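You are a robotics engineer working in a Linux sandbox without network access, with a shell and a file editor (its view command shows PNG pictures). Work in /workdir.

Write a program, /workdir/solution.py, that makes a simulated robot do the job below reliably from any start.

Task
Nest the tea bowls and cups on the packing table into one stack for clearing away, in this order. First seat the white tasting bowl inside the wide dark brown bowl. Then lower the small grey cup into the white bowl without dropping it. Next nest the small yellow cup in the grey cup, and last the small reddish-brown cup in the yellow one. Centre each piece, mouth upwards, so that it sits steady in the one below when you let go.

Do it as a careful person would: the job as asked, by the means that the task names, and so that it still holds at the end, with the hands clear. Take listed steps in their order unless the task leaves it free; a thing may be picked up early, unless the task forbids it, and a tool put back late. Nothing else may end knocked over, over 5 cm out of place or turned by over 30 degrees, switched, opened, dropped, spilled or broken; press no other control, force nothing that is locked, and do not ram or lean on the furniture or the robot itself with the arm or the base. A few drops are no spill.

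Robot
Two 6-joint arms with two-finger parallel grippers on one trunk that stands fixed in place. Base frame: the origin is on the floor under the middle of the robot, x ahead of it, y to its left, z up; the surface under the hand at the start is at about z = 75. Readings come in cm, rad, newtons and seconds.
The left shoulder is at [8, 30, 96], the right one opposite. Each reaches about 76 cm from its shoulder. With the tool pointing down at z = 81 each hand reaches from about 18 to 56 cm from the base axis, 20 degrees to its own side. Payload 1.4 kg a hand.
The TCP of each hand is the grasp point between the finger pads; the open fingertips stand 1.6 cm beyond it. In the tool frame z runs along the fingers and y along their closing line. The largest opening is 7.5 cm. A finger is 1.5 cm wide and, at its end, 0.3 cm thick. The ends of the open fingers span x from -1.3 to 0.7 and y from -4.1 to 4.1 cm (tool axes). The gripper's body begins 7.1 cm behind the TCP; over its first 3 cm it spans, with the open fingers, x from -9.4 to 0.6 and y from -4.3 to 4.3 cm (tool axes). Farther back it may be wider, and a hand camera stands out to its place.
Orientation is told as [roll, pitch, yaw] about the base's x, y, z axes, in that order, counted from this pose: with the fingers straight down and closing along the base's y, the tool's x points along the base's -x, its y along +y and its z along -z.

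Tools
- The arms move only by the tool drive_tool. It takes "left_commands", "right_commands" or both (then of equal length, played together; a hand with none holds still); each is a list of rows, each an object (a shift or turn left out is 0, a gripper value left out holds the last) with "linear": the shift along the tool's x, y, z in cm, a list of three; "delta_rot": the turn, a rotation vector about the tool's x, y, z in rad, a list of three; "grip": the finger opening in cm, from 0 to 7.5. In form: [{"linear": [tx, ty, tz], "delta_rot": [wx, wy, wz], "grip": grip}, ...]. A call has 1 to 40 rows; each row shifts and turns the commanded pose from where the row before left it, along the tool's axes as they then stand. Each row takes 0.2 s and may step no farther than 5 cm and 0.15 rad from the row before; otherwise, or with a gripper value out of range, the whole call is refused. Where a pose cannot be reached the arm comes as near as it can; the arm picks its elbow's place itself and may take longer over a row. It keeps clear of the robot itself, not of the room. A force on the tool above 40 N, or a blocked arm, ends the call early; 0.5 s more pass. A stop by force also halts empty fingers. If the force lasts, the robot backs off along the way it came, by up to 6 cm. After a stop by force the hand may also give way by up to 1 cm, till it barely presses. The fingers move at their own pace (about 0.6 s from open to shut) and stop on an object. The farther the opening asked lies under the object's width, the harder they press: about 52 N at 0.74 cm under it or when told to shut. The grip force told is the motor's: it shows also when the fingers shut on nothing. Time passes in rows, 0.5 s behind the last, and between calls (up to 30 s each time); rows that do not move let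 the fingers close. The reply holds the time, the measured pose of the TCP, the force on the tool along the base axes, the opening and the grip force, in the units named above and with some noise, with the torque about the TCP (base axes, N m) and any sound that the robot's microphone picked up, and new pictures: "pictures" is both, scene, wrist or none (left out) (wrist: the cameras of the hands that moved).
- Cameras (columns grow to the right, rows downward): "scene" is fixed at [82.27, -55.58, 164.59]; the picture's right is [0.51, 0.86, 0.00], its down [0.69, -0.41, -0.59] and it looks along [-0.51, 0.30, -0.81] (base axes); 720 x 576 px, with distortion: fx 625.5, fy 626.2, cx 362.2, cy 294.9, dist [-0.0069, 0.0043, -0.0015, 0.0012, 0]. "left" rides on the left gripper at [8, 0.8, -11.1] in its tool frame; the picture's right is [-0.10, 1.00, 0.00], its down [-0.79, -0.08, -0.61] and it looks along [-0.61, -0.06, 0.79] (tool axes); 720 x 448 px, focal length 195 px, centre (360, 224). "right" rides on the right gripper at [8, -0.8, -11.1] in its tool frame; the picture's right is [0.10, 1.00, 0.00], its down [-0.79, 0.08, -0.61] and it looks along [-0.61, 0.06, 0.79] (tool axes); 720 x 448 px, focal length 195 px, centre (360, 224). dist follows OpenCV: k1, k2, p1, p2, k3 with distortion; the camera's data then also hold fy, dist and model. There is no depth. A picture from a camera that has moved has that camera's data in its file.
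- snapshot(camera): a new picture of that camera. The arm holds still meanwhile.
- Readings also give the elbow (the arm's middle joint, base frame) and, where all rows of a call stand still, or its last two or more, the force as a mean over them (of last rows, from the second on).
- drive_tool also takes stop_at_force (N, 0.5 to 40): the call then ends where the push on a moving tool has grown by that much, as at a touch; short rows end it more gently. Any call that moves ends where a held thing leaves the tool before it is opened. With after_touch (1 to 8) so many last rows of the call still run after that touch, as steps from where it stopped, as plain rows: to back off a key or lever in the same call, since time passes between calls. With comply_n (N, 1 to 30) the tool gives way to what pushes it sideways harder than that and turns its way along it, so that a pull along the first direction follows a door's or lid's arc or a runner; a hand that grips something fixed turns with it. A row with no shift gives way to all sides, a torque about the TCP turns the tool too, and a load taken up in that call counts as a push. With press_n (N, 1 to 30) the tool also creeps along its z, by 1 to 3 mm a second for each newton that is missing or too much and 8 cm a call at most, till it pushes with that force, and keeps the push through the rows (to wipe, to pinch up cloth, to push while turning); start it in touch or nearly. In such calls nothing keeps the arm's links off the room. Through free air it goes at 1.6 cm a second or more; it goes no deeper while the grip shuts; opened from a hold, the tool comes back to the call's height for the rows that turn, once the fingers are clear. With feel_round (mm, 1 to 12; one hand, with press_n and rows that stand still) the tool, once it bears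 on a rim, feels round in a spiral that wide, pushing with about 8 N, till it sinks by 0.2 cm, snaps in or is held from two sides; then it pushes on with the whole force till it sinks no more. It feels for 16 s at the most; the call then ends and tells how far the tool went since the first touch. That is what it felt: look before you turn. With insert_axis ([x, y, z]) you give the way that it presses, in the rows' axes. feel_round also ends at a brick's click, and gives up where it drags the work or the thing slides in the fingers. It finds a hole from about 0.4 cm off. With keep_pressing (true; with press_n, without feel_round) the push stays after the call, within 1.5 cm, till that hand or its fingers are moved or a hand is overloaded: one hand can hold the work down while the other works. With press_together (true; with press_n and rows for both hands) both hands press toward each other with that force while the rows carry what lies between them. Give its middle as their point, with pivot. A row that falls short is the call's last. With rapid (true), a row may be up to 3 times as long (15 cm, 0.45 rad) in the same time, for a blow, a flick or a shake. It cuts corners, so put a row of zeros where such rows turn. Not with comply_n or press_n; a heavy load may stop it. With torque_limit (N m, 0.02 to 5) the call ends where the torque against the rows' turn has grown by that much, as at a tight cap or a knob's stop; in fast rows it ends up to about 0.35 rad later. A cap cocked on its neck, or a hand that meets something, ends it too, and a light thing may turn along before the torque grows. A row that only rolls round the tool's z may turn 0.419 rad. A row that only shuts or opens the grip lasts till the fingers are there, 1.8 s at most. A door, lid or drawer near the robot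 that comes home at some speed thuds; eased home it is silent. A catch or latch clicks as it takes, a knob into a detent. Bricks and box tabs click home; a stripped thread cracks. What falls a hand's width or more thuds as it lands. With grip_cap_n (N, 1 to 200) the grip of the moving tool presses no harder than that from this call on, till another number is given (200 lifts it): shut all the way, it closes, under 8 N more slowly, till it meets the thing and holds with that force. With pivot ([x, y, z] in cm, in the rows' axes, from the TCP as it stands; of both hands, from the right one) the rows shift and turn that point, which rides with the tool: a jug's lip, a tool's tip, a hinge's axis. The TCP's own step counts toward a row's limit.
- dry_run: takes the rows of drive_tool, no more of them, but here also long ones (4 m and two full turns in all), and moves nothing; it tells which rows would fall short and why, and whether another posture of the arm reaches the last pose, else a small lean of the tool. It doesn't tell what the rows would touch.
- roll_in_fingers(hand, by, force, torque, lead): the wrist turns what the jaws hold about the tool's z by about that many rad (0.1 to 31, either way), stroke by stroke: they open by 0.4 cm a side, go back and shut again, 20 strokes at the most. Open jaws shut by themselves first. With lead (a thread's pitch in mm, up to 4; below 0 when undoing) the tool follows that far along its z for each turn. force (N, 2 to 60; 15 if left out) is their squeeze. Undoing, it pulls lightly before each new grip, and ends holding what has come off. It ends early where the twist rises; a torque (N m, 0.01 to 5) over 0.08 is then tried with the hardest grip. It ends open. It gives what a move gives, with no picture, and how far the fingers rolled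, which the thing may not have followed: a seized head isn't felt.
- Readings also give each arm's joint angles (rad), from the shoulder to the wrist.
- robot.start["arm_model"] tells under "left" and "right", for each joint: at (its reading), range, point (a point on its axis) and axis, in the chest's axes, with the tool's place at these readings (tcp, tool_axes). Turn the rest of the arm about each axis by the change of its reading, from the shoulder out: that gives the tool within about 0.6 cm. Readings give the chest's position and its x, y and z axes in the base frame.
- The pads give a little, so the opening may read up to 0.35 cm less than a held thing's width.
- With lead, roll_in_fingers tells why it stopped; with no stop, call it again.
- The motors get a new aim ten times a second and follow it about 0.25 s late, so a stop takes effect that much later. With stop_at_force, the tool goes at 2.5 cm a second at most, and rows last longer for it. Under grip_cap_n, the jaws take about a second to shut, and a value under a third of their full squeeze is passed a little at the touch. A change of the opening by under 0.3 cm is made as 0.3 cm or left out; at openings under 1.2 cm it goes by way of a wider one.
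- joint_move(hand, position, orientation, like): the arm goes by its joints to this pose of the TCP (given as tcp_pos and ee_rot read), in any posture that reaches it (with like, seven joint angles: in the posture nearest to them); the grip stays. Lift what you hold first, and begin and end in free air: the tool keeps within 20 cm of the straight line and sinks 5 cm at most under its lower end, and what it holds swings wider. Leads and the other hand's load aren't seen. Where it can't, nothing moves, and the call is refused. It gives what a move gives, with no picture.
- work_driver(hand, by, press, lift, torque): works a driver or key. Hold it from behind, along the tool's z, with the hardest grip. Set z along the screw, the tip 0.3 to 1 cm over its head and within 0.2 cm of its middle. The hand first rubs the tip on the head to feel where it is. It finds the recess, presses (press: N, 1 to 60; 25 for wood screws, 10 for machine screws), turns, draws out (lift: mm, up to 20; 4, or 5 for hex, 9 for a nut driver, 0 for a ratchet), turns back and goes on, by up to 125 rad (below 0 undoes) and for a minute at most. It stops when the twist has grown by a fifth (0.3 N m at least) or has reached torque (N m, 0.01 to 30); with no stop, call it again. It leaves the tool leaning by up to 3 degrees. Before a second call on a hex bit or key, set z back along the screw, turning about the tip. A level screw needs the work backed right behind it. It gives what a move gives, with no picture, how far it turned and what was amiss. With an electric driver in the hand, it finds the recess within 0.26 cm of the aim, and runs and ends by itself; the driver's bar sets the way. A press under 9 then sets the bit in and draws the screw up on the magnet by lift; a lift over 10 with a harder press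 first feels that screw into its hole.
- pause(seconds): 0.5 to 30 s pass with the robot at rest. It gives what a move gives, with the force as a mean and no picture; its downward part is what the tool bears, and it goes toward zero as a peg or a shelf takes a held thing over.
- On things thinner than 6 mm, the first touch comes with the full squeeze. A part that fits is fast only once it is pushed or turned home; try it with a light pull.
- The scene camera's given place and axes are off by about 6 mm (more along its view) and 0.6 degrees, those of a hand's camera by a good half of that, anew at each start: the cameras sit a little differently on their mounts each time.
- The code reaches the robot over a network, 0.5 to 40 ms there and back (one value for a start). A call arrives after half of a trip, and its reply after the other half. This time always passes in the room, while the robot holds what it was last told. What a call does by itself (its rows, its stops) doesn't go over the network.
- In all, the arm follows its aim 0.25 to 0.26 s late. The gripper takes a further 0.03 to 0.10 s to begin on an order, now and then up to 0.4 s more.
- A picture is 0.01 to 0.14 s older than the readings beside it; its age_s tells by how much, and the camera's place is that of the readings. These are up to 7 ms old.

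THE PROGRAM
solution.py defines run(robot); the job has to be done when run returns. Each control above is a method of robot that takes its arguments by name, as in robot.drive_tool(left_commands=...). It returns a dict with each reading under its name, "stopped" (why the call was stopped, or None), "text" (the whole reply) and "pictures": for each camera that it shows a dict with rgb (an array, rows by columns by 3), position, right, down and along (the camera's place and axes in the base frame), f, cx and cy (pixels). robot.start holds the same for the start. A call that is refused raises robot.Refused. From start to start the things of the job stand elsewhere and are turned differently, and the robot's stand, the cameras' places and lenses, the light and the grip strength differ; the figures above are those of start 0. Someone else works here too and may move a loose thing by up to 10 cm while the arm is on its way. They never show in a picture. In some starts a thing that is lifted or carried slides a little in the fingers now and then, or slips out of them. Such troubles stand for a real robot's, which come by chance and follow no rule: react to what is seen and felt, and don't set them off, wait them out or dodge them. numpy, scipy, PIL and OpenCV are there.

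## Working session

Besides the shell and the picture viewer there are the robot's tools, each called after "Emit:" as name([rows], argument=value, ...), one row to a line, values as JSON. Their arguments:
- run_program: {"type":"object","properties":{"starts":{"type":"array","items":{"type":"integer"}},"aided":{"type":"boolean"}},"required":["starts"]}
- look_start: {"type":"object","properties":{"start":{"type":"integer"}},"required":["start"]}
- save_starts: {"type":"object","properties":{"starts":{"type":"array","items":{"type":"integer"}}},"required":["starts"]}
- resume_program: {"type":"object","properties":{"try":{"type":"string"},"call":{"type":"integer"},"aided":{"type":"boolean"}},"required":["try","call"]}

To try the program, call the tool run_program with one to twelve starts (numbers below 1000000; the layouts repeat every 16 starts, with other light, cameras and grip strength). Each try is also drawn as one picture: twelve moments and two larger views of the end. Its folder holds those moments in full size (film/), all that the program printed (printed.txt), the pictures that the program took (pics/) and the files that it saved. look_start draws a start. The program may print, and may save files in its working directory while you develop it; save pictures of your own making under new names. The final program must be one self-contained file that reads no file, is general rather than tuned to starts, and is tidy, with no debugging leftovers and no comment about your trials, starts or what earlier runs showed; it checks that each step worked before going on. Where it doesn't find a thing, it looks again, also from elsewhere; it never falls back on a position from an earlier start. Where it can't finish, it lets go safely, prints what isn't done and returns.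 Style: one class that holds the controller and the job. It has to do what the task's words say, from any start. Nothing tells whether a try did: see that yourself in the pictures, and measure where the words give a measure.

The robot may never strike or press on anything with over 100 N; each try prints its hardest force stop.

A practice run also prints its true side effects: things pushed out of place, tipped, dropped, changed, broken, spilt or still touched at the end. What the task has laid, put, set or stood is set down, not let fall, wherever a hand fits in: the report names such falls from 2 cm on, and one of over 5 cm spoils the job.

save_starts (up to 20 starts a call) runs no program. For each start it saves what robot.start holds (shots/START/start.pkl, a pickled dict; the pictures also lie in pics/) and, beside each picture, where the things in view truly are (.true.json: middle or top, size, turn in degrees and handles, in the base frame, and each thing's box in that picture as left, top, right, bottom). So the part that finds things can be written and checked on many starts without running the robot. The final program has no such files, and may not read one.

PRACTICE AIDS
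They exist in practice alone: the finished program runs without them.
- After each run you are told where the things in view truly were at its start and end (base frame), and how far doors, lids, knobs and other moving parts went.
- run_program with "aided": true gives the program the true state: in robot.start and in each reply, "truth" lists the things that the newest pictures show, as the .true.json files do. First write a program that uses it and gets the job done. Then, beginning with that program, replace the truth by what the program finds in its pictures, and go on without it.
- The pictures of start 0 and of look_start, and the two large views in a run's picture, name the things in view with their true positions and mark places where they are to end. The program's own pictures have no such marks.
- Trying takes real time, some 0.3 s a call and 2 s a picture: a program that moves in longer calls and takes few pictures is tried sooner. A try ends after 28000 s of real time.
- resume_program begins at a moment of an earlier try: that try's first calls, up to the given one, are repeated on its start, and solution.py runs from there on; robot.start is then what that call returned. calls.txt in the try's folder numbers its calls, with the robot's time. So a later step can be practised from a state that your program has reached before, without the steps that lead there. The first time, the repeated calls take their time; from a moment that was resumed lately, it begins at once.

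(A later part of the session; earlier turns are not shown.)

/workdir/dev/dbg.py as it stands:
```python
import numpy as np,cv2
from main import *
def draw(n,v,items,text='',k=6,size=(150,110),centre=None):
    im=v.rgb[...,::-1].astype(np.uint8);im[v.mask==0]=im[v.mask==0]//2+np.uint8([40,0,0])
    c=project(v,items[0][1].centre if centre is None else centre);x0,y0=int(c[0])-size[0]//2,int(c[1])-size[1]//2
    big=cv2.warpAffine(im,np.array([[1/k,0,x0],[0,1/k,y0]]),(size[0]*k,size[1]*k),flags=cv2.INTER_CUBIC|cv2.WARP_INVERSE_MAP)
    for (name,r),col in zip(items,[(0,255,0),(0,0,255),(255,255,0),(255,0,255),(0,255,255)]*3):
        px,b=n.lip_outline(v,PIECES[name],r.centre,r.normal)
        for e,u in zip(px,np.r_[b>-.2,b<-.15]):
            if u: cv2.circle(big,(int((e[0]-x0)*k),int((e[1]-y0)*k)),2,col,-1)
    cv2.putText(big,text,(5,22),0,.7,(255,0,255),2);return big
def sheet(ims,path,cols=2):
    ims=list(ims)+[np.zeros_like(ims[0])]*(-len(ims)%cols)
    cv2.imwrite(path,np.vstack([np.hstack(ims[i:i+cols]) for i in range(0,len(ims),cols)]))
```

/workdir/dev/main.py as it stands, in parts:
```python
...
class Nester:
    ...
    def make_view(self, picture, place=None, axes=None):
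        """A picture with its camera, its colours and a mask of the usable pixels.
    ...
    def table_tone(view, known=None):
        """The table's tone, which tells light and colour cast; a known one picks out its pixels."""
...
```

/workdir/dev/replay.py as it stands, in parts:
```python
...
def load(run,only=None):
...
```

View /workdir/runs/053_start853771/film.png

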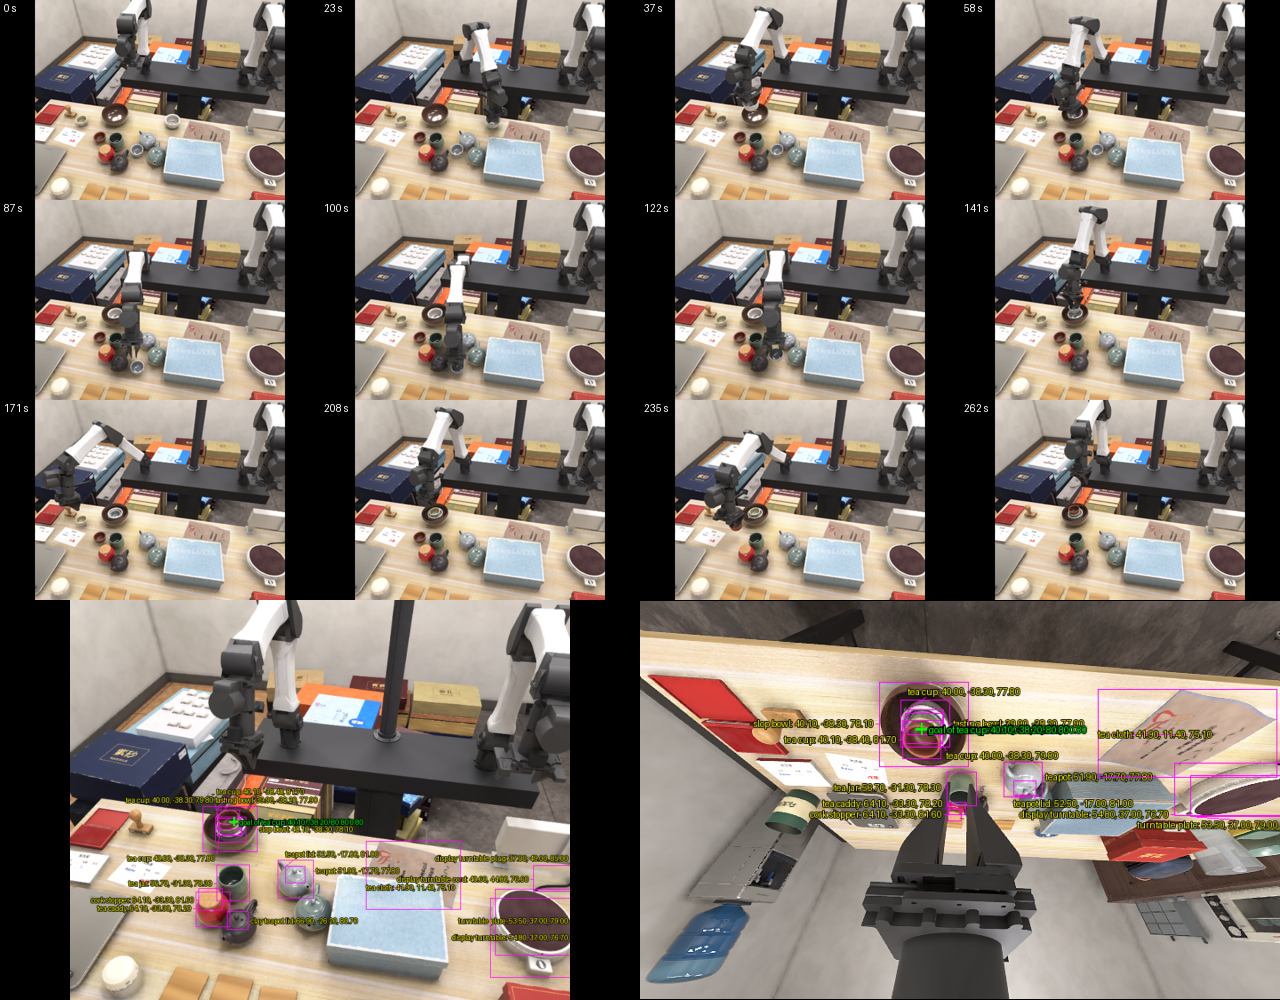

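```bash
cd /workdir; cp dev/main.py solution.py; ls runs/053_start853771/pics | grep png | tr '\n' ' '; python - <<'E'
import cv2,glob,json,numpy as np
d='runs/053_start853771/'
fs=sorted(glob.glob(d+'pics/*_right.png'))
for f in fs:
    j=json.load(open(f[:-4]+'.json'))
    print(f[-13:], np.round(j['position'],1), np.round(j['along'],2), j.get('clock'))
ims=[cv2.imread(f) for f in sorted(glob.glob(d+'film/*.png'))[3:7]]
print(ims[0].shape)
h,w=ims[0].shape[:2]
cr=[cv2.resize(i[int(h*.45):int(h*.95),int(w*.15):int(w*.65)],None,fx=2*720/w*.9,fy=2*720/w*.9,interpolation=cv2.INTER_CUBIC) for i in ims]
cv2.imwrite('tmp/a.png',np.vstack([np.hstack(cr[:2]),np.hstack(cr[2:])]))
E
```

```text
000_left.png 000_right.png 000_scene.png 003_right.png 005_right.png 007_right.png 010_right.png 012_right.png 020_right.png 022_right.png 025_right.png 027_right.png 039_right.png 042_right.png 044_right.png 047_right.png 050_right.png 053_right.png 055_right.png 065_right.png 067_right.png 076_right.png 079_right.png 081_right.png 094_right.png 096_right.png 099_right.png 101_right.png 108_right.png 111_right.png 121_right.png 123_right.png 125_right.png 128_right.png 135_right.png 137_right.png 149_right.png 000_right.png [ 17.1 -31.1 111.4] [ 0.61  0.07 -0.79] None
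003_right.png [ 21.8 -24.2 102.2] [ 0.72  0.37 -0.59] None
005_right.png [ 29.9 -14.8  95.7] [ 0.64  0.5  -0.58] None
007_right.png [ 30.1 -14.7  95.8] [ 0.64  0.51 -0.58] None
010_right.png [ 29.2 -14.5  95.4] [ 0.62  0.56 -0.56] None
012_right.png [ 29.1 -14.5  90.4] [ 0.62  0.55 -0.56] None
020_right.png [ 30.  -37.2  97. ] [ 0.82 -0.12 -0.56] None
022_right.png [ 28.8 -36.8  97.3] [ 0.81 -0.12 -0.58] None
025_right.png [ 29.  -36.7  94.8] [ 0.81 -0.11 -0.57] None
027_right.png [ 28.9 -36.7  92.1] [ 0.81 -0.12 -0.57] None
039_right.png [ 28.9 -36.6  95.6] [ 0.82 -0.12 -0.56] None
042_right.png [ 48.3 -24.1  95. ] [ 0.83  0.21 -0.52] None
044_right.png [ 47.6 -23.5  94.9] [ 0.81  0.23 -0.54] None
047_right.png [ 47.5 -23.6  89. ] [ 0.81  0.23 -0.55] None
050_right.png [ 47.6 -23.5  95.5] [ 0.81  0.23 -0.54] None
053_right.png [ 54.1 -22.   91.1] [ 0.94  0.25 -0.25] None
055_right.png [ 54.4 -21.4  85.5] [ 0.92  0.26 -0.28] None
065_right.png [ 53.8 -21.4  91.3] [ 0.93  0.26 -0.25] None
067_right.png [ 54.  -21.4  85.7] [ 0.92  0.26 -0.3 ] None
076_right.png [ 26.8 -36.2  92.8] [ 0.94 -0.14 -0.31] None
079_right.png [ 26.1 -36.4  88.9] [ 0.95 -0.14 -0.29] None
081_right.png [ 26.2 -36.3  86.5] [ 0.95 -0.14 -0.29] None
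094_right.png [ 28.6 -36.7  95.2] [ 0.82 -0.11 -0.56] None
096_right.png [ 37.5 -51.1  95.4] [ 0.74 -0.37 -0.56] None
099_right.png [ 36.4 -50.6  95.2] [ 0.73 -0.38 -0.56] None
101_right.png [ 36.5 -50.6  89.3] [ 0.74 -0.37 -0.56] None
108_right.png [ 29.  -36.8  96.4] [ 0.82 -0.12 -0.55] None
111_right.png [ 28.9 -36.6  91.9] [ 0.82 -0.12 -0.57] None
121_right.png [ 28.8 -36.6  95.4] [ 0.82 -0.12 -0.56] None
123_right.png [ 45.1 -39.8  95.6] [ 0.82 -0.1  -0.56] None
125_right.png [ 43.9 -39.2  95.2] [ 0.82 -0.1  -0.57] None
128_right.png [ 43.8 -39.4  89.3] [ 0.83 -0.11 -0.55] None
135_right.png [ 28.9 -36.7  96.3] [ 0.83 -0.11 -0.55] None
137_right.png [ 28.6 -36.8  93.9] [ 0.83 -0.12 -0.55] None
149_right.png [ 28.8 -36.7  95.5] [ 0.82 -0.12 -0.56] None
(400, 640, 3)
```

View /workdir/tmp/a.png

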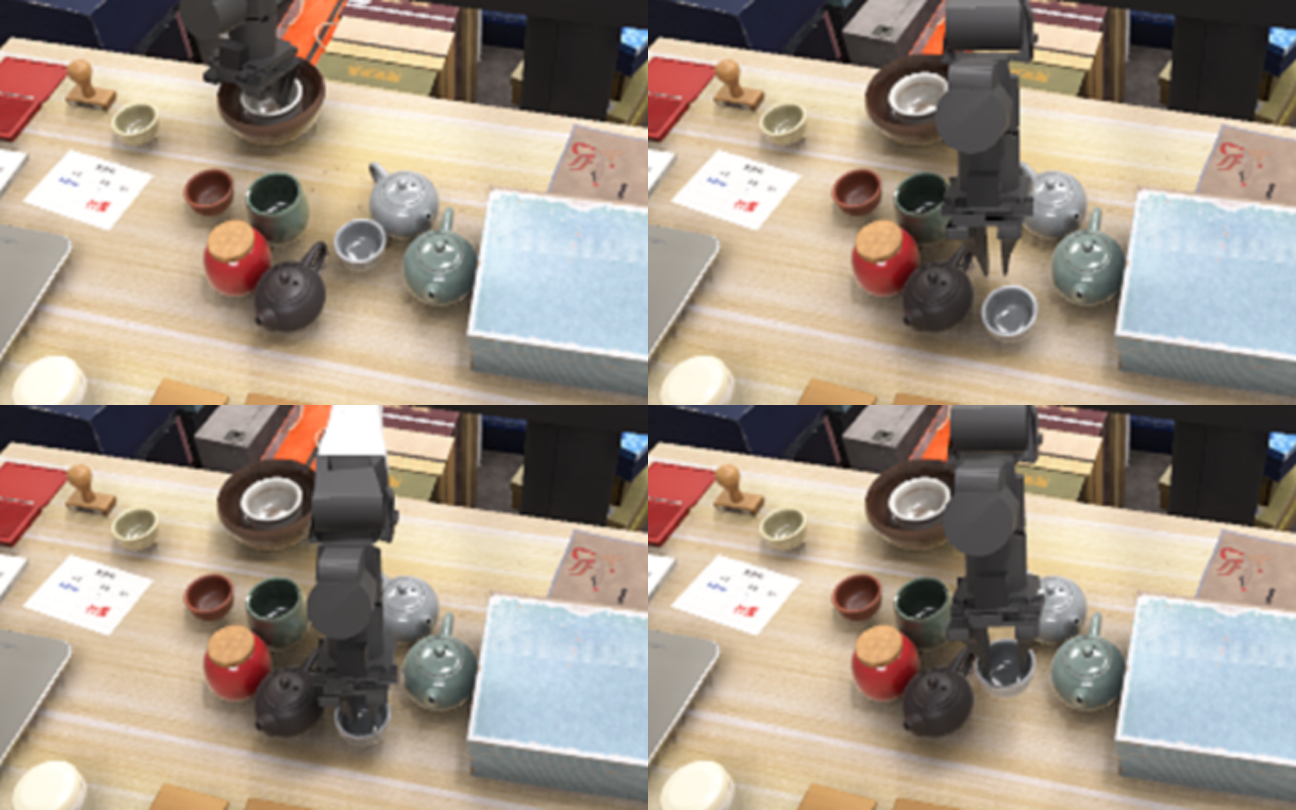

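```bash
cd /workdir; ls -lt dev | head -50; grep -l "resume\|start.pkl" dev/*.py; sed -n 43,57p runs/053_start853771/calls.txt | cut -c1-300; python - <<'E'
import cv2,numpy as np
d='runs/053_start853771/pics/'
ims=[cv2.imread(d+f'{k:03d}_right.png')[120:400,200:520] for k in (44,47,50,53,55,65,67,76)]
ims=[cv2.resize(i,None,fx=1.2,fy=1.2,interpolation=cv2.INTER_CUBIC) for i in ims]
cv2.imwrite('tmp/a.png',np.vstack([np.hstack(ims[:4]),np.hstack(ims[4:])]))
E
```

```text
total 552
-rw-r--r-- 1 agent agent  2408 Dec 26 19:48 kick5.py
-rw-r--r-- 1 agent agent 40796 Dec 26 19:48 main.py
-rw-r--r-- 1 agent agent  2374 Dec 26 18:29 kick4.py
-rw-r--r-- 1 agent agent  2451 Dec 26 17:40 kick3.py
-rw-r--r-- 1 agent agent  1531 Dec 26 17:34 probe.py
-rw-r--r-- 1 agent agent  1032 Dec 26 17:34 replay.py
-rw-r--r-- 1 agent agent  4662 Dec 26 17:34 trace.py
-rw-r--r-- 1 agent agent  2065 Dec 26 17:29 tglare.py
-rw-r--r-- 1 agent agent 40348 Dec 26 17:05 main_v7.py
-rw-r--r-- 1 agent agent   989 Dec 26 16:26 askew.py
-rw-r--r-- 1 agent agent  2007 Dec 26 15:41 kick2.py
-rw-r--r-- 1 agent agent  1005 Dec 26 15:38 resume2.py
-rw-r--r-- 1 agent agent  1872 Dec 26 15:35 tseat.py
-rw-r--r-- 1 agent agent 39633 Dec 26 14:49 main_v6.py
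-rw-r--r-- 1 agent agent 39319 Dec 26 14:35 main_v5.py
-rw-r--r-- 1 agent agent  1520 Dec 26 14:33 tscene.py
-rw-r--r-- 1 agent agent  1734 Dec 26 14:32 tones.py
-rw-r--r-- 1 agent agent   428 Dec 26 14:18 offc.py
-rw-r--r-- 1 agent agent  1124 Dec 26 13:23 kick.py
-rw-r--r-- 1 agent agent  1159 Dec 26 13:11 sd.py
-rw-r--r-- 1 agent agent   937 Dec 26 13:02 resume.py
-rw-r--r-- 1 agent agent 38033 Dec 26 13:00 main_v4.py
-rw-r--r-- 1 agent agent   341 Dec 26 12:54 peek.py
-rw-r--r-- 1 agent agent   781 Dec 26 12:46 offl.py
-rw-r--r-- 1 agent agent   240 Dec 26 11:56 final.py
-rw-r--r-- 1 agent agent  1329 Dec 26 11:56 lagsim2.py
-rw-r--r-- 1 agent agent   190 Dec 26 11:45 lean.py
-rw-r--r-- 1 agent agent   709 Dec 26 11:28 exp_show.py
-rw-r--r-- 1 agent agent   861 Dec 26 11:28 exp_move.py
-rw-r--r-- 1 agent agent 37578 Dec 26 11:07 main_v3.py
-rw-r--r-- 1 agent agent  1426 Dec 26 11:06 lagsim.py
-rw-r--r-- 1 agent agent  1185 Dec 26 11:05 lagfit.py
-rw-r--r-- 1 agent agent   514 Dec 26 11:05 lagplot.py
-rw-r--r-- 1 agent agent  1131 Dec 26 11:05 plt.py
-rw-r--r-- 1 agent agent  1583 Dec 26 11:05 lagdata.py
-rw-r--r-- 1 agent agent  1149 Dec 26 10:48 tslide.py
-rw-r--r-- 1 agent agent   351 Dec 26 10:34 fault2.py
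-rw-r--r-- 1 agent agent  1215 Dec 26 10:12 fault.py
-rw-r--r-- 1 agent agent   559 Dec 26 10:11 tcal.py
-rw-r--r-- 1 agent agent   743 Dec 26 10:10 show.py
-rw-r--r-- 1 agent agent   803 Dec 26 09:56 summ.py
-rw-r--r-- 1 agent agent 35888 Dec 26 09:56 main_v2.py
-rw-r--r-- 1 agent agent   720 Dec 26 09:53 tstack2.py
-rw-r--r-- 1 agent agent  2011 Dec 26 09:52 tstack.py
-rw-r--r-- 1 agent agent 34232 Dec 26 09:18 main_v1.py
-rw-r--r-- 1 agent agent   873 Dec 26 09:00 tw2.py
-rw-r--r-- 1 agent agent  1091 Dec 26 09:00 tw.py
-rw-r--r-- 1 agent agent  1203 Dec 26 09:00 tdet.py
-rw-r--r-- 1 agent agent   958 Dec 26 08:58 dbg.py
dev/det.py
dev/fing.py
dev/kin.py
dev/lag2.py
dev/offl.py
dev/rect.py
dev/tcal.py
dev/tdet.py
dev/tscene.py
43 91.3 s drive_tool
44 91.3 s snapshot
45 94.3 s drive_tool
46 96.2 s drive_tool
47 98.3 s drive_tool
48 100.5 s drive_tool
49 104.2 s drive_tool
50 106.4 s drive_tool
51 106.4 s snapshot
52 110.4 s drive_tool
53 110.4 s snapshot
54 113.3 s drive_tool
55 118.8 s drive_tool
56 122.3 s drive_tool
57 130.8 s drive_tool
```

View /workdir/tmp/a.png

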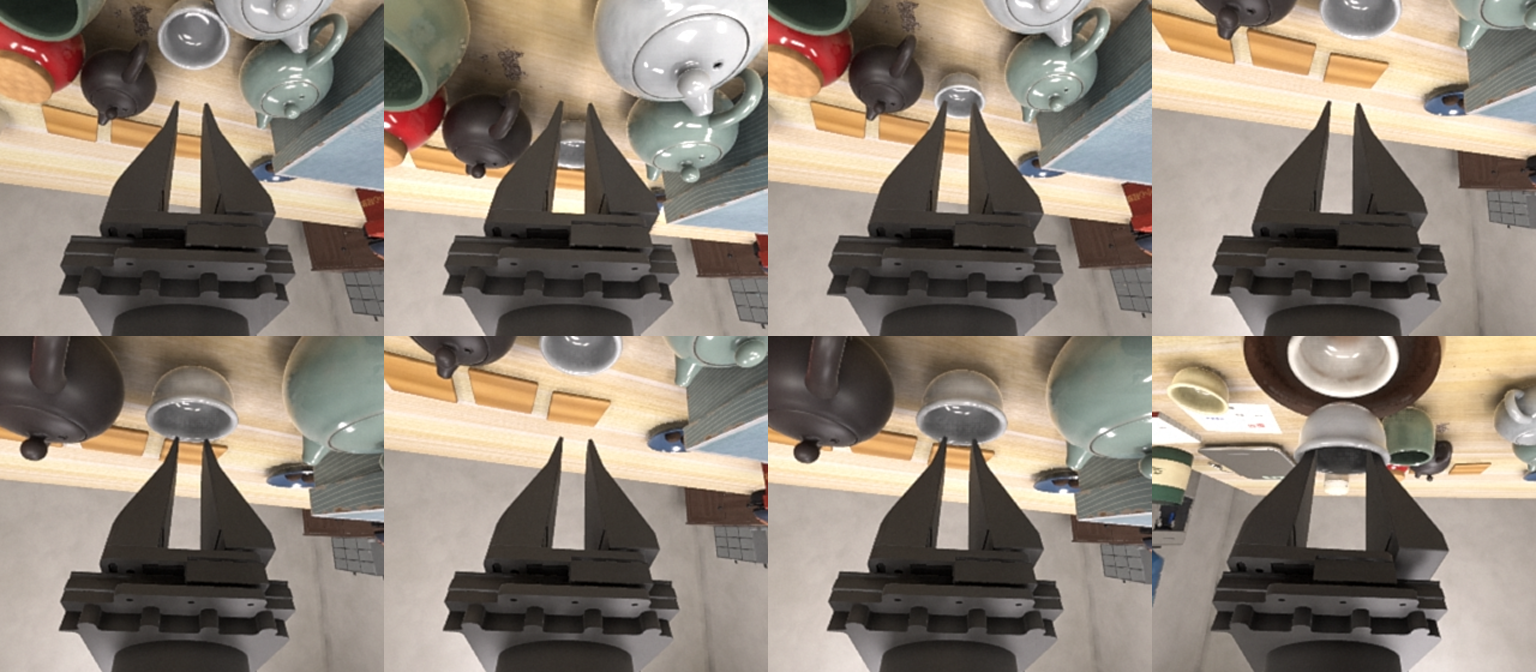

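```bash
cd /workdir; cat dev/replay.py; echo ------; cat dev/resume2.py; echo -----; cat dev/resume.py; echo ----; cat dev/fault.py; echo ----; cat dev/probe.py; ls shots | head -80 | tr '\n' ' '
```

```text
import sys,pickle,glob
sys.path.insert(0,'dev')
from dbg import *
from types import SimpleNamespace as NS
np.set_printoptions(precision=2,suppress=True,linewidth=200)
class N(Nester):
    def __init__(s): s.nested=[BOWL]; s.last_rims=[]
    def rate(s,*a):
        r=super().rate(*a); s.last_rims.append(r); return r
    def detect(s,*a):
        s.last_rims=[]; return super().detect(*a)
n=N()
def load(run,only=None):
    for k,(t,v,name,centre,doubt,normal,rim,truth) in enumerate(pickle.load(open(f'runs/{run}/log.pkl','rb'))):
        if only is not None and k not in only: continue
        rgb=cv2.imdecode(v['rgb'],-1);pic=dict(rgb=rgb,f=v['focal'][0],fy=v['focal'][1],cx=v['middle'][0],cy=v['middle'][1],dist=v['dist'])
        w=n.make_view(pic,v['place'],v['axes']);w.mask=cv2.imdecode(v['mask'],-1);w.rgb=rgb
        if 'tcp' in v: w.tcp,w.tool=v['tcp'],v['tool']
        n.nested=v.get('nested',[BOWL])
        w.table=n.table_tone(w);w.tone-=w.table
        yield k,t,w,name,centre,doubt,normal,rim and NS(**rim),truth
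------

def run(robot):
    st=dict(robot.start)
    r=robot.joint_move(hand='right',position=st['right_tcp_pos'],orientation=st['right_ee_rot'])
    aim=(np.array(st['right_tcp_pos']),Rotation.from_euler('xyz',st['right_ee_rot']).as_matrix()@TOOL_DOWN)
    st.update({k:v for k,v in r.items() if k!='pictures'})
    st['pictures']={c:robot.snapshot(camera=c)['pictures'][c] for c in('scene','right')}
    robot.start=st
    s=Traced(robot); s.aim=aim
    s.mount=s.mount_told+np.array(MOUNT); s.sag=np.radians(SAG); s.sag_doubt=.012
    s.table_tones['right']=np.float32(TONE)
    s.nested=list(NESTED); s.homes={n:np.zeros(3) for n in NESTED[1:]}
    s.top=rim_at(UP*sum(PIECES[n].step for n in NESTED[1:]))
    s.rims={n:rim_at(np.array(p)) for n,p in RIMS.items()}
    try:
        s.homes['red']=np.array([56.2,-45.1,78.2]); s.seated('red')
        for name in TODO: s.nest(name)
        s.withdraw()
    finally:
        pickle.dump(s.log,open('log.pkl','wb')); open('trace.txt','w').write('\n'.join(LOG))
-----

def run(robot):
    st=dict(robot.start)
    r=robot.joint_move(hand='right',position=st['right_tcp_pos'],orientation=st['right_ee_rot'])
    aim=(np.array(st['right_tcp_pos']),Rotation.from_euler('xyz',st['right_ee_rot']).as_matrix()@TOOL_DOWN)
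    st.update({k:v for k,v in r.items() if k!='pictures'})
    st['pictures']={c:robot.snapshot(camera=c)['pictures'][c] for c in('scene','right')}
    robot.start=st
    s=Traced(robot); s.aim=aim
    s.mount=s.mount_told+np.array(MOUNT); s.sag=np.radians(SAG); s.sag_doubt=.012
    s.table_tones['right']=np.float32(TONE)
    s.nested=list(NESTED); s.homes={n:np.zeros(3) for n in NESTED[1:]}
    s.top=rim_at(UP*sum(PIECES[n].step for n in NESTED[1:]))
    s.rims={n:rim_at(np.array(p)) for n,p in RIMS.items()}
    try:
        for name in TODO: s.nest(name)
        s.withdraw()
    finally:
        pickle.dump(s.log,open('log.pkl','wb')); open('trace.txt','w').write('\n'.join(LOG))
----

# ---- DEV FAULTS ----
class Faulty(Traced):
    done=set()
    def once(s,key):
        if key in s.done: return False
        s.done.add(key); return True
    def drop(s):
        P('!!INJECT drop',s.load.name,s.in_room(s.load.centre))
        s.robot.drive_tool(right_commands=[{'grip':1.3}]); s.read(s.robot.drive_tool(right_commands=[{'grip':PIECES[s.load.name].spread}])); return False
    def move(s,target,direction=UP,*a,**k):
        if s.load:
            n=s.load.name; here=s.in_room(s.load.centre); d=target-here
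            if n=='white' and d[2]>5 and s.once('w'):
                super().move(here+UP*3.5); return s.drop()
            if n=='grey' and np.linalg.norm(d[:2])>8 and s.once('g'):
                super().move(here+d*[.0,0,0]+[-13,8,0]); return s.drop()
            if n=='yellow' and d[2]>5 and s.once('y'):
                super().move(here+UP*6); return s.drop()
            if n=='red' and d[2]<-1 and s.once('r'):
                super().move(target); return s.drop()
        return super().move(target,direction,*a,**k)
def run(robot):
    s=Faulty(robot)
    try: s.run()
    finally:
        pickle.dump(s.log,open('log.pkl','wb')); open('trace.txt','w').write('\n'.join(LOG))
----
import numpy as np
from scipy.spatial.transform import Rotation
def run(robot):
    st={'r':robot.start}
    def show(tag):
        r=st['r']; t=robot.snapshot(camera='right')['truth']; p=np.array(r['right_tcp_pos'])
        c=sorted((t for t in t if t['name'] in('tea cup','tasting bowl') and np.linalg.norm(np.array(t['centre'])-p)<9),key=lambda t:-t['centre'][2])
        print(tag,'tcp',r['right_tcp_pos'],'F',r['right_contact_force'],'op',r['right_opening'],[(x['centre'],x['yaw'],x['tilt']) for x in c],r['stopped'] or '')
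    def tool(): return Rotation.from_euler('xyz',st['r']['right_ee_rot']).as_matrix()@np.diag([-1.,1,-1])
    def go(rows,**k): st['r']=robot.drive_tool(right_commands=rows,**k)
    def shift(v,n=4): go([{'linear':(tool().T@np.array(v)/n).tolist()}]*n+[{'linear':[0,0,0]}]*2)
    def twist(v,n=3):
        w=tool().T@np.array(v)/n
        go([{'delta_rot':w.tolist()}]*n+[{'delta_rot':(-w).tolist()}]*(2*n)+[{'delta_rot':w.tolist()}]*n,pivot=[0,0,1.2])
    def test(tag):
        show(tag); shift([0,0,2.5]); show('    lifted'); shift([0,0,-2.5])
    show('start')
    go([{'grip':1.6}]); test('close')
    go([{'grip':0.3}]); test('shut')
    go([{'grip':1.6}]); test('reopen')
    twist([0,0,.3]); test('roll')
    shift([0,0,-1.2]); show('pressed'); twist([0,0,.3]); show('pressed roll'); shift([0,0,1.2]); test('after')
    shift([0,0,-1.2]); twist([.15,0,0]); show('rock x'); shift([0,0,1.2]); test('after')
    shift([0,0,-1.2]); twist([0,.15,0]); show('rock y'); shift([0,0,1.2]); test('after')
0 1 10 11 12 13 14 15 16 1601 1602 1604 1605 1606 1607 1608 1609 1610 1611 1612 1614 17 18 19 2 20 21 22 23 24 25 26 27 28 29 3 30 31 32 33 34 35 36 37 38 39 4 40 41 42 43 44 45 46 47 47012 48 49 490009 5 50 51 52 53 54 55 56 57 58 58203 59 6 7 750015 8 9 
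```

```bash
cd /workdir; grep -E "mount|see brown|see grey" runs/054_start853771/trace.txt | head -14 | cut -c1-200; sed -n 36,43p runs/053_start853771/calls.txt
python - <<'E'
import sys,json,cv2,numpy as np
sys.path.insert(0,'dev')
from main import *
d='runs/053_start853771/pics/000_right'
j=json.load(open(d+'.json')); j['rgb']=cv2.imread(d+'.png')[...,::-1]
n=Nester.__new__(Nester); print(n.table_tone(n.make_view(j)))
E
```

```text
   #-1 see brown [ 41.71 -38.82  81.34] d= n=[1.2 1. ] q=0.76 seen=1.00 sag=[0. 0.]
   #-1 see grey [ 59.96 -21.12  78.17] d= n=[0.5 0.1] q=0.93 seen=1.00 sag=[0. 0.]
mount [ 0.5   0.08 -0.11] None
   #3 see brown [ 40.26 -38.52  81.  ] d=[-1.45  0.29 -0.  ] n=[0.1 0.2] q=0.81 seen=0.66 sag=[-2.3  1.4]
   #4 see brown [ 40.29 -38.53  81.03] d=[ 0.01 -0.04  0.03] n=[0.1 0.2] q=0.74 seen=0.61 sag=[-2.   1.3]
   #5 see brown [ 40.36 -38.31  80.99] d=[ 0.06  0.19 -0.04] n=[0.1 0.1] q=0.72 seen=0.57 sag=[-1.8  1.3]
   #6 see brown [ 40.35 -38.28  80.98] d=[-0.02  0.02 -0.01] n=[0.1 0.1] q=0.69 seen=0.58 sag=[-1.7  1.2]
   #7 see brown [ 40.38 -38.27  81.  ] d=[ 0.02  0.   -0.  ] n=[0.1 0. ] q=0.80 seen=0.89 sag=[-1.6  1.1]
   #9 see grey [ 59.05 -20.29  78.3 ] d=[-0.91  0.83  0.12] n=[-0.7 -0.4] q=0.87 seen=1.00 sag=[-1.6  1. ]
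   #10 see grey [ 58.97 -20.38  78.25] d=[ 0.05 -0.03  0.07] n=[-0.3 -0.1] q=0.85 seen=1.00 sag=[-1.8  1.8]
   #11 see grey [ 58.98 -20.45  78.25] d=[ 0.05 -0.05  0.01] n=[0.1 0. ] q=0.68 seen=0.83 sag=[-1.9  2.2]
   #12 see brown [ 40.1  -38.45  81.02] d=[-0.29 -0.17  0.02] n=[-0.  0.] q=0.75 seen=0.71 sag=[-1.9  2.1]
   #14 see brown [ 40.   -38.44  81.02] d=[-0.1   0.01  0.01] n=[-0.3  0.1] q=0.72 seen=0.70 sag=[-1.8  2.1]
   #15 see brown [ 40.27 -38.34  81.  ] d=[ 0.29  0.09 -0.01] n=[ 0.2 -0.1] q=0.61 seen=0.73 sag=[-1.8  2.4]
36 77.7 s drive_tool
37 77.7 s snapshot
38 80.8 s drive_tool
39 82.3 s drive_tool
40 82.3 s snapshot
41 87.4 s drive_tool
42 87.4 s snapshot
43 91.3 s drive_tool
[ 5.310522    0.0929419  -0.17211932  0.        ]
```

```bash
cd /workdir; cat > dev/far.py <<'E'

MOUNT=[.5,.08,-.11]; SAG=[-1.9,2.2,0]; TONE=[5.31,.093,-.172,0]; NESTED=['brown','white']
RIMS={'brown':[40.3,-38.3,81.],'grey':[59.,-20.4,78.25]}; TODO=['grey']
E
cat dev/main.py dev/trace.py dev/far.py dev/resume.py > solution.py
```

```text
(no output)
```

Emit:
resume_program(try="053_start853771", call=40, aided=true)

```text
start 853771: the program ran to its end; ended at 150 s after 34 calls; force stops 0; side effects: none; picture: runs/055_start853771/film.png
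truly, at the start (base frame, cm): tasting bowl middle [38.0, -7.1, 77.3], turned 113.0 degrees; slop bowl middle [40.1, -38.3, 78.1], turned 75.0 degrees; tea cup middle [58.8, -20.6, 76.7], turned 90.0 degrees; tea cup middle [46.4, -55.3, 76.7], turned -58.0 degrees; tea cup middle [55.2, -40.8, 76.7], turned -157.0 degrees; display turntable plug middle [37.0, 49.0, 85.0], turned 90.0 degrees; display turntable cord middle [40.6, 44.8, 76.6]; turntable plate middle [53.5, 37.0, 79.0], turned to -0.0 degrees (shut 0.0, open 360.0); tea cloth middle [41.9, 11.4, 75.1], its own corners [[48.0, -0.8, 75.1], [51.4, 20.6, 75.1], [36.4, 23.2, 75.1], [33.0, 1.8, 75.2]], 100% lying open; display turntable middle [54.8, 37.0, 76.7], turned 90.0 degrees; teapot lid middle [52.5, -17.0, 81.0], turned 122.0 degrees; teapot middle [51.9, -17.7, 77.8], turned 52.0 degrees; tea jar middle [56.7, -31.3, 78.3], turned 90.0 degrees; turntable key middle [63.0, 37.0, 77.5], slid to -0.0 (shut 0.0, open 0.2); worn gift box lid middle [60.7, 5.3, 82.0], turned 92.0 degrees; cork stopper middle [64.1, -33.3, 81.6], turned 90.0 degrees
truly, at the end (base frame, cm): tasting bowl middle [40.0, -38.2, 77.9], turned 62.0 degrees; slop bowl middle [40.1, -38.3, 78.1], turned 75.0 degrees; tea cup middle [39.8, -38.1, 77.8], turned 61.0 degrees; tea cup middle [46.4, -55.3, 76.7], turned -58.0 degrees; tea cup middle [55.2, -40.8, 76.7], turned -157.0 degrees; display turntable plug middle [37.0, 49.0, 85.0], turned 90.0 degrees; teapot lid middle [52.5, -17.0, 81.0], turned 122.0 degrees; display turntable cord middle [40.6, 44.8, 76.6]; tea jar middle [56.7, -31.3, 78.3], turned 90.0 degrees; teapot middle [51.9, -17.7, 77.8], turned 52.0 degrees; turntable plate middle [53.5, 37.0, 79.0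], turned to -0.0 degrees (shut 0.0, open 360.0); tea cloth middle [41.9, 11.4, 75.1], its own corners [[48.0, -0.8, 75.1], [51.4, 20.6, 75.1], [36.4, 23.2, 75.1], [33.0, 1.8, 75.2]], 100% lying open; cork stopper middle [64.1, -33.3, 81.6], turned 90.0 degrees; display turntable middle [54.8, 37.0, 76.7], turned 90.0 degrees; tea caddy middle [64.1, -33.3, 78.2], turned 90.0 degrees; clay teapot lid middle [66.9, -26.2, 80.7], turned 90.0 degrees
truly, parts that move: turntable plate turns from 0 (shut) to 360 (open) degrees: -0 at the start, -0 to -0 on the way, -0 at the end; turntable key slides from 0 (shut) to 2 (open) mm: -0 at the start, -0 to -0 on the way, -0 at the end
The grey cup is 0.3 cm off centre, -0.1 cm above its seat and tilted by 1 degrees.
```

```bash
cd /workdir; cp dev/main.py solution.py; cut -c1-230 runs/055_start853771/trace.txt
```

```text
PICK ('grey',)
  t=84.9 n=5 pt=[ 59.12 -20.45  86.23] lag=[ 0.13 -0.03  0.55] lean=17 F=[-1.3  0.   0.7] op=1.56
      move [ 0.16 -0.02 -0.  ] err [ 0.12 -0.05  0.23] tilt [-0.1  0.1]
   TRUE [('tasti', [40.1, -38.3, 77.9], 0), ('slop ', [40.1, -38.3, 78.1], 0), ('tea c', [67.2, -18.0, 76.7], 0), ('tea c', [46.4, -55.3, 76.7], 0), ('tea c', [55.2, -40.8, 76.7], 0)]
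   #0 NONE grey [ 59.   -20.4   78.18] (5.0, 0.5, np.float64(0.012221595257205101)) [(0.45, 0.36, 1.0), (0.29, 0.2, 1.0), (0.26, 0.18, 1.0), (0.29, 0.2, 1.0)]
   #1 see grey [ 67.64 -18.15  77.89] d= n=[-0.2 -0.6] q=0.90 seen=0.71 sag=[-1.9  2.2]
  t=89.3 n=12 pt=[ 67.74 -18.26  85.98] lag=[-0.01 -0.3   0.37] lean=36 F=[2.9 0.3 1.4] op=1.56
      move [ 8.52  2.3  -0.23] err [ 0.1  -0.11 -0.02] tilt [-18.3  -3.4]
   TRUE [('tasti', [40.1, -38.3, 77.9], 0), ('slop ', [40.1, -38.3, 78.1], 0), ('tea c', [67.2, -18.0, 76.7], 0), ('tea c', [46.4, -55.3, 76.7], 0), ('tea c', [55.2, -40.8, 76.7], 0)]
   #2 see grey [ 67.47 -17.64  78.45] d=[-0.17  0.51  0.27] n=[-0.4 -0.8] q=0.81 seen=1.00 sag=[-1.9  2.2]
  t=93.0 n=10 pt=[ 67.66 -17.63  80.22] lag=[ 0.19 -0.31  0.73] lean=33 F=[ 0.9 -0.1  1.4] op=1.56
      move [-0.32  0.51 -6.12] err [0.25 0.13 0.36] tilt [-15.8  -3.2]
   TRUE [('tasti', [40.1, -38.3, 77.9], 0), ('slop ', [40.1, -38.3, 78.1], 0), ('tea c', [67.2, -18.0, 76.7], 0), ('tea c', [46.4, -55.3, 76.7], 0), ('tea c', [55.2, -40.8, 76.7], 0)]
   #3 see grey [ 67.5  -17.71  78.49] d=[0.08 0.06 0.05] n=[0.1 0.3] q=0.85 seen=0.86 sag=[-2.6  2.7]
  t=95.7 n=8 pt=[ 67.57 -17.72  77.66] lag=[-0.02 -0.06  0.62] lean=33 F=[-4.6 -0.8  1.4] op=1.56
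      move [-0.16 -0.07 -2.62] err [ 0.06 -0.03  0.05] tilt [-15.  -3.]
  t=101.2 grip 5.2 -> 3.5 pt=[ 67.77 -17.68  77.68]
  t=104.6 n=14 pt=[ 67.29 -17.74  87.41] lag=[-0.4  -0.07 -1.6 ] lean=36 F=[-0.6 -0.1 -2.5] op=3.55
      move [0.   0.   9.41] err [-0.21 -0.04 -0.49] tilt [-2.6 -0.5]
PLACE ('grey',)
  t=119.2 n=68 pt=[ 40.21 -38.22  87.96] lag=[ 0.01  0.13 -0.24] lean=33 F=[ 2.9 -0.3 -1. ] op=4.4
      move [-26.99 -20.56   0.49] err [-0.09  0.08  0.06] tilt [-0.2 -0.1]
   TRUE [('tasti', [40.1, -38.3, 77.9], 0), ('slop ', [40.1, -38.3, 78.1], 0), ('tea c', [40.6, -38.2, 85.6], 21), ('tea c', [46.4, -55.3, 76.7], 0), ('tea c', [55.2, -40.8, 76.7], 0)]
   load grey [0.12 0.01 1.44] d [ 0.4  -0.03  0.66] 18.7 !!SLIDE 
   #4 see brown [ 40.12 -38.44  81.16] d=[-0.18 -0.14  0.16] n=[ 0.2 -0.1] q=0.70 seen=0.75 sag=[-2.4  2.5]
   #5 see white [ 40.07 -38.42  80.16] d=[-0.08  0.03 -0.  ] n=[ 0.3 -0.1] q=0.91 seen=0.88 sag=[-2.4  2.3]
  t=124.6 n=16 pt=[ 39.99 -38.29  84.38] lag=[-0.19  0.27 -0.09] lean=15 F=[-2.3  1.8 -0.4] op=4.4
      move [-0.17 -0.17 -2.66] err [-0.08  0.12 -0.15] tilt [-0.4 -0.1]
   TRUE [('tasti', [40.1, -38.3, 77.9], 0), ('slop ', [40.1, -38.3, 78.1], 0), ('tea c', [40.0, -38.1, 82.9], 3), ('tea c', [46.4, -55.3, 76.7], 0), ('tea c', [55.2, -40.8, 76.7], 0)]
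   load grey [0.03 0.06 1.57] d [-0.1   0.04  0.13] 2.0  
   #6 see brown [ 40.22 -38.5   81.05] d=[ 0.07 -0.05 -0.11] n=[2.  0.3] q=0.74 seen=0.70 sag=[-2.4  2.3]
  t=127.8 n=8 pt=[ 40.05 -38.38  81.91] lag=[-0.37  0.08 -0.06] lean=13 F=[-4.7  0.7 -0.1] op=4.4
      move [ 0.12 -0.17 -2.35] err [-0.25  0.05 -0.04] tilt [-0.1 -0. ]
   TRUE [('tasti', [40.1, -38.3, 77.9], 0), ('slop ', [40.1, -38.3, 78.1], 0), ('tea c', [39.7, -38.4, 80.5], 2), ('tea c', [46.4, -55.3, 76.7], 0), ('tea c', [55.2, -40.8, 76.7], 0)]
   load grey [-0.    0.01  1.58] d [-0.03 -0.05  0.02] 0.7  
   #7 see brown [ 40.42 -38.32  81.01] d=[ 0.04  0.15 -0.06] n=[-0.1  0.3] q=0.80 seen=0.76 sag=[-1.6  0.5]
  t=131.2 n=8 pt=[ 40.02 -38.07  79.43] lag=[-0.15  0.09 -0.02] lean=12 F=[-1.7 -0.2 -0.5] op=4.4
      move [ 0.26  0.15 -1.89] err [-0.31  0.21 -0.58] tilt [ 0.3 -0.1]
  t=132.9 n=6 pt=[ 40.25 -38.23  79.95] lag=[-0.5   0.3  -0.83] lean=12 F=[-0.9  0.  -3.7] op=4.4
      move [ 0.31 -0.21  0.58] err [-0.08  0.05 -0.06] tilt [ 0.1 -0.1]
  t=134.7 n=6 pt=[ 40.11 -38.19  79.5 ] lag=[-0.14  0.02  0.03] lean=12 F=[-2.6  0.9  0.3] op=4.4
  t=135.6 n=2 pt=[ 40.14 -38.14  79.4 ] lag=[-0.26  0.11  0.13] lean=12 F=[-1.2  0.7  0.8] op=4.4
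  t=136.5 n=2 pt=[ 40.1  -38.16  79.22] lag=[-0.26  0.14  0.15] lean=12 F=[-2.6  0.3  0.5] op=4.4
  t=137.4 n=2 pt=[ 40.12 -38.16  79.2 ] lag=[-0.28  0.12  0.33] lean=12 F=[-2.4  0.7  1.2] op=4.4
  t=138.4 n=2 pt=[ 40.13 -38.16  79.19] lag=[-0.26  0.12  0.52] lean=12 F=[-2.8 -0.2  4.1] op=4.4
SETDOWN True [-0.21  0.12 -0.11] F [-2.8 -0.2  4.1]
  t=139.5 n=3 pt=[ 40.19 -38.09  79.21] lag=[0.06 0.07 0.02] lean=12 F=[ 1.7 -0.6  1.8] op=4.42
  t=141.0 grip 1.6 -> 1.63 pt=[ 40.22 -38.1   79.19]
  t=143.9 n=12 pt=[ 40.05 -38.05  85.91] lag=[-0.34  0.04 -0.59] lean=17 F=[ 1.4 -1.6 -1.4] op=1.63
      move [0.   0.   6.81] err [-0.16  0.05 -0.09] tilt [-0.1 -0.2]
RELEASE [[40.0, -38.2], [40.1, -38.3], [39.8, -38.0]] [[40.0, -38.2], [40.1, -38.3], [39.8, -38.1]]
  t=145.7 n=6 pt=[ 40.34 -38.29  86.01] lag=[-0.15  0.28  0.01] lean=17 F=[-1.1  1.6  0.2] op=1.63
      move [ 0.36 -0.26  0.09] err [-0.07  0.02  0.01] tilt [-0.1 -0.1]
   TRUE [('tasti', [40.0, -38.2, 77.9], 0), ('slop ', [40.1, -38.3, 78.1], 0), ('tea c', [39.8, -38.1, 77.8], 0), ('tea c', [46.4, -55.3, 76.7], 0), ('tea c', [55.2, -40.8, 76.7], 0)]
   #8 see brown [ 40.42 -38.42  81.02] d=[ 0.   -0.12  0.02] n=[-0.1 -0.2] q=0.81 seen=0.89 sag=[-1.3  0.6]
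   #9 see grey [ 40.11 -38.21  79.21] d=[-0.21  0.21 -0.11] n=[-1.3  0.5] q=0.87 seen=1.00 sag=[-1.5  0.7]
SEATED grey True
  t=149.8 n=13 pt=[ 34.78 -31.97  96.33] lag=[-0.26  0.03 -0.67] lean=17 F=[ 0.3 -2.  -2.4] op=1.63
      move [-5.34  6.3  10.5 ] err [-0.22  0.03 -0.17] tilt [-0.2  0. ]
```

```bash
cd /workdir; grep -c SLIDE runs/054*/trace.txt; grep -l SLIDE runs/0[2-5]*/trace.txt | head -40; cat dev/kick5.py
```

```text
0
runs/028_start58203/trace.txt
runs/041_start1608/trace.txt
runs/045_start750015/trace.txt
runs/055_start853771/trace.txt

class K(Nester):
    yaw=0.0
    def posture_for(s, target, direction=UP):
        point, axis = s.carried()
        heading = turn(UP*s.yaw)@s.heading(target)
        tool = align(heading @ TOOL_DOWN @ axis, direction) @ heading @ TOOL_DOWN
        tcp = target - tool @ point
        return s.posture(tcp, s.sag_at(tcp).T @ tool)
def run(robot):
    s=K(robot); s.prepare()
    name='white'; piece=PIECES[name]; rng=np.random.default_rng(int(abs(robot.start['pictures']['scene']['position'][0])*1000))
    s.come_over(name,piece.enter); s.come_over(name,piece.enter); rim=s.rims[name]
    s.move(rim.centre+UP*1.4); rim=s.measure(s.look(),name,1,.2)
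    def tr():
        r=robot.snapshot(camera='right')['truth']
        t=min((t for t in r if t['name']=='tasting bowl'),key=lambda t:apart(np.array(t['centre']),s.tcp))
        return np.array([*t['centre'],t['yaw'],t['tilt']])
    b=t0=tr(); R=[]; stuck=0
    for k in range(COUNT*len(MODES)):
        m,depth=MODES[k%len(MODES)]
        s.yaw=rng.uniform(-.35,.35); depth+=rng.normal(0,.1)
        c=rim.centre+np.r_[(b-t0)[:2],0]+np.r_[rng.normal(0,.15,2),0]
        s.move(c+UP*(piece.lip-depth+.8),pace=1.5); s.move(c+UP*(piece.lip-depth),pace=.6)
        z0=s.in_room(FINGERTIPS)[2]-rim.centre[2]-piece.lip
        s.set_grip(m); o=s.opening; z1=s.in_room(FINGERTIPS)[2]-rim.centre[2]-piece.lip
        tool=s.sag_at(s.tcp)@s.tool
        s.load=SimpleNamespace(name=name,centre=tool.T@(c-s.tcp),normal=tool.T@UP)
        s.move(rim.centre+UP*1.5); o2=s.opening; s.move(rim.centre-UP*.2,pace=.5)
        s.drive(s.rows_to(s.tcp,s.tool)+STILL)
        s.load=None; s.set_grip(piece.enter)
        a=b; b=tr(); off=(b[:3]-t0[:3]+rim.centre-s.in_room(FINGERTIPS))@s.tool[:,1]
        R.append((k%len(MODES),z0,z1,o,o2,off,(b[3]-a[3]+180)%360-180,b[4],b[2]-t0[2]))
        if abs(off)>.55 or b[4]>5:
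            s.move(rim.centre+UP*1.5); b=tr()
            if b[2]-t0[2]>.5 or b[4]>10: print('STUCK',k,np.round(R[-1],2).tolist(),b); stuck=1; break
    R=np.array(R); np.save('R.npy',R); R[:,5]-=np.median(R[:,5])
    for i,m in enumerate(MODES):
        S=R[R[:,0]==i]
        if not len(S): continue
        print(m,len(S),'mean',S[:,1:5].mean(0).round(2),'sd',S[:,1:7].std(0).round(2),'events',S[(abs(S[:,5])>.45)|(abs(S[:,6])>12)|(S[:,7]>5)][:,1:].round(1).tolist())
    if not stuck: s.withdraw()
MODES=[(7.0,1.15),(7.0,1.5),(7.0,1.85)];COUNT=35
```

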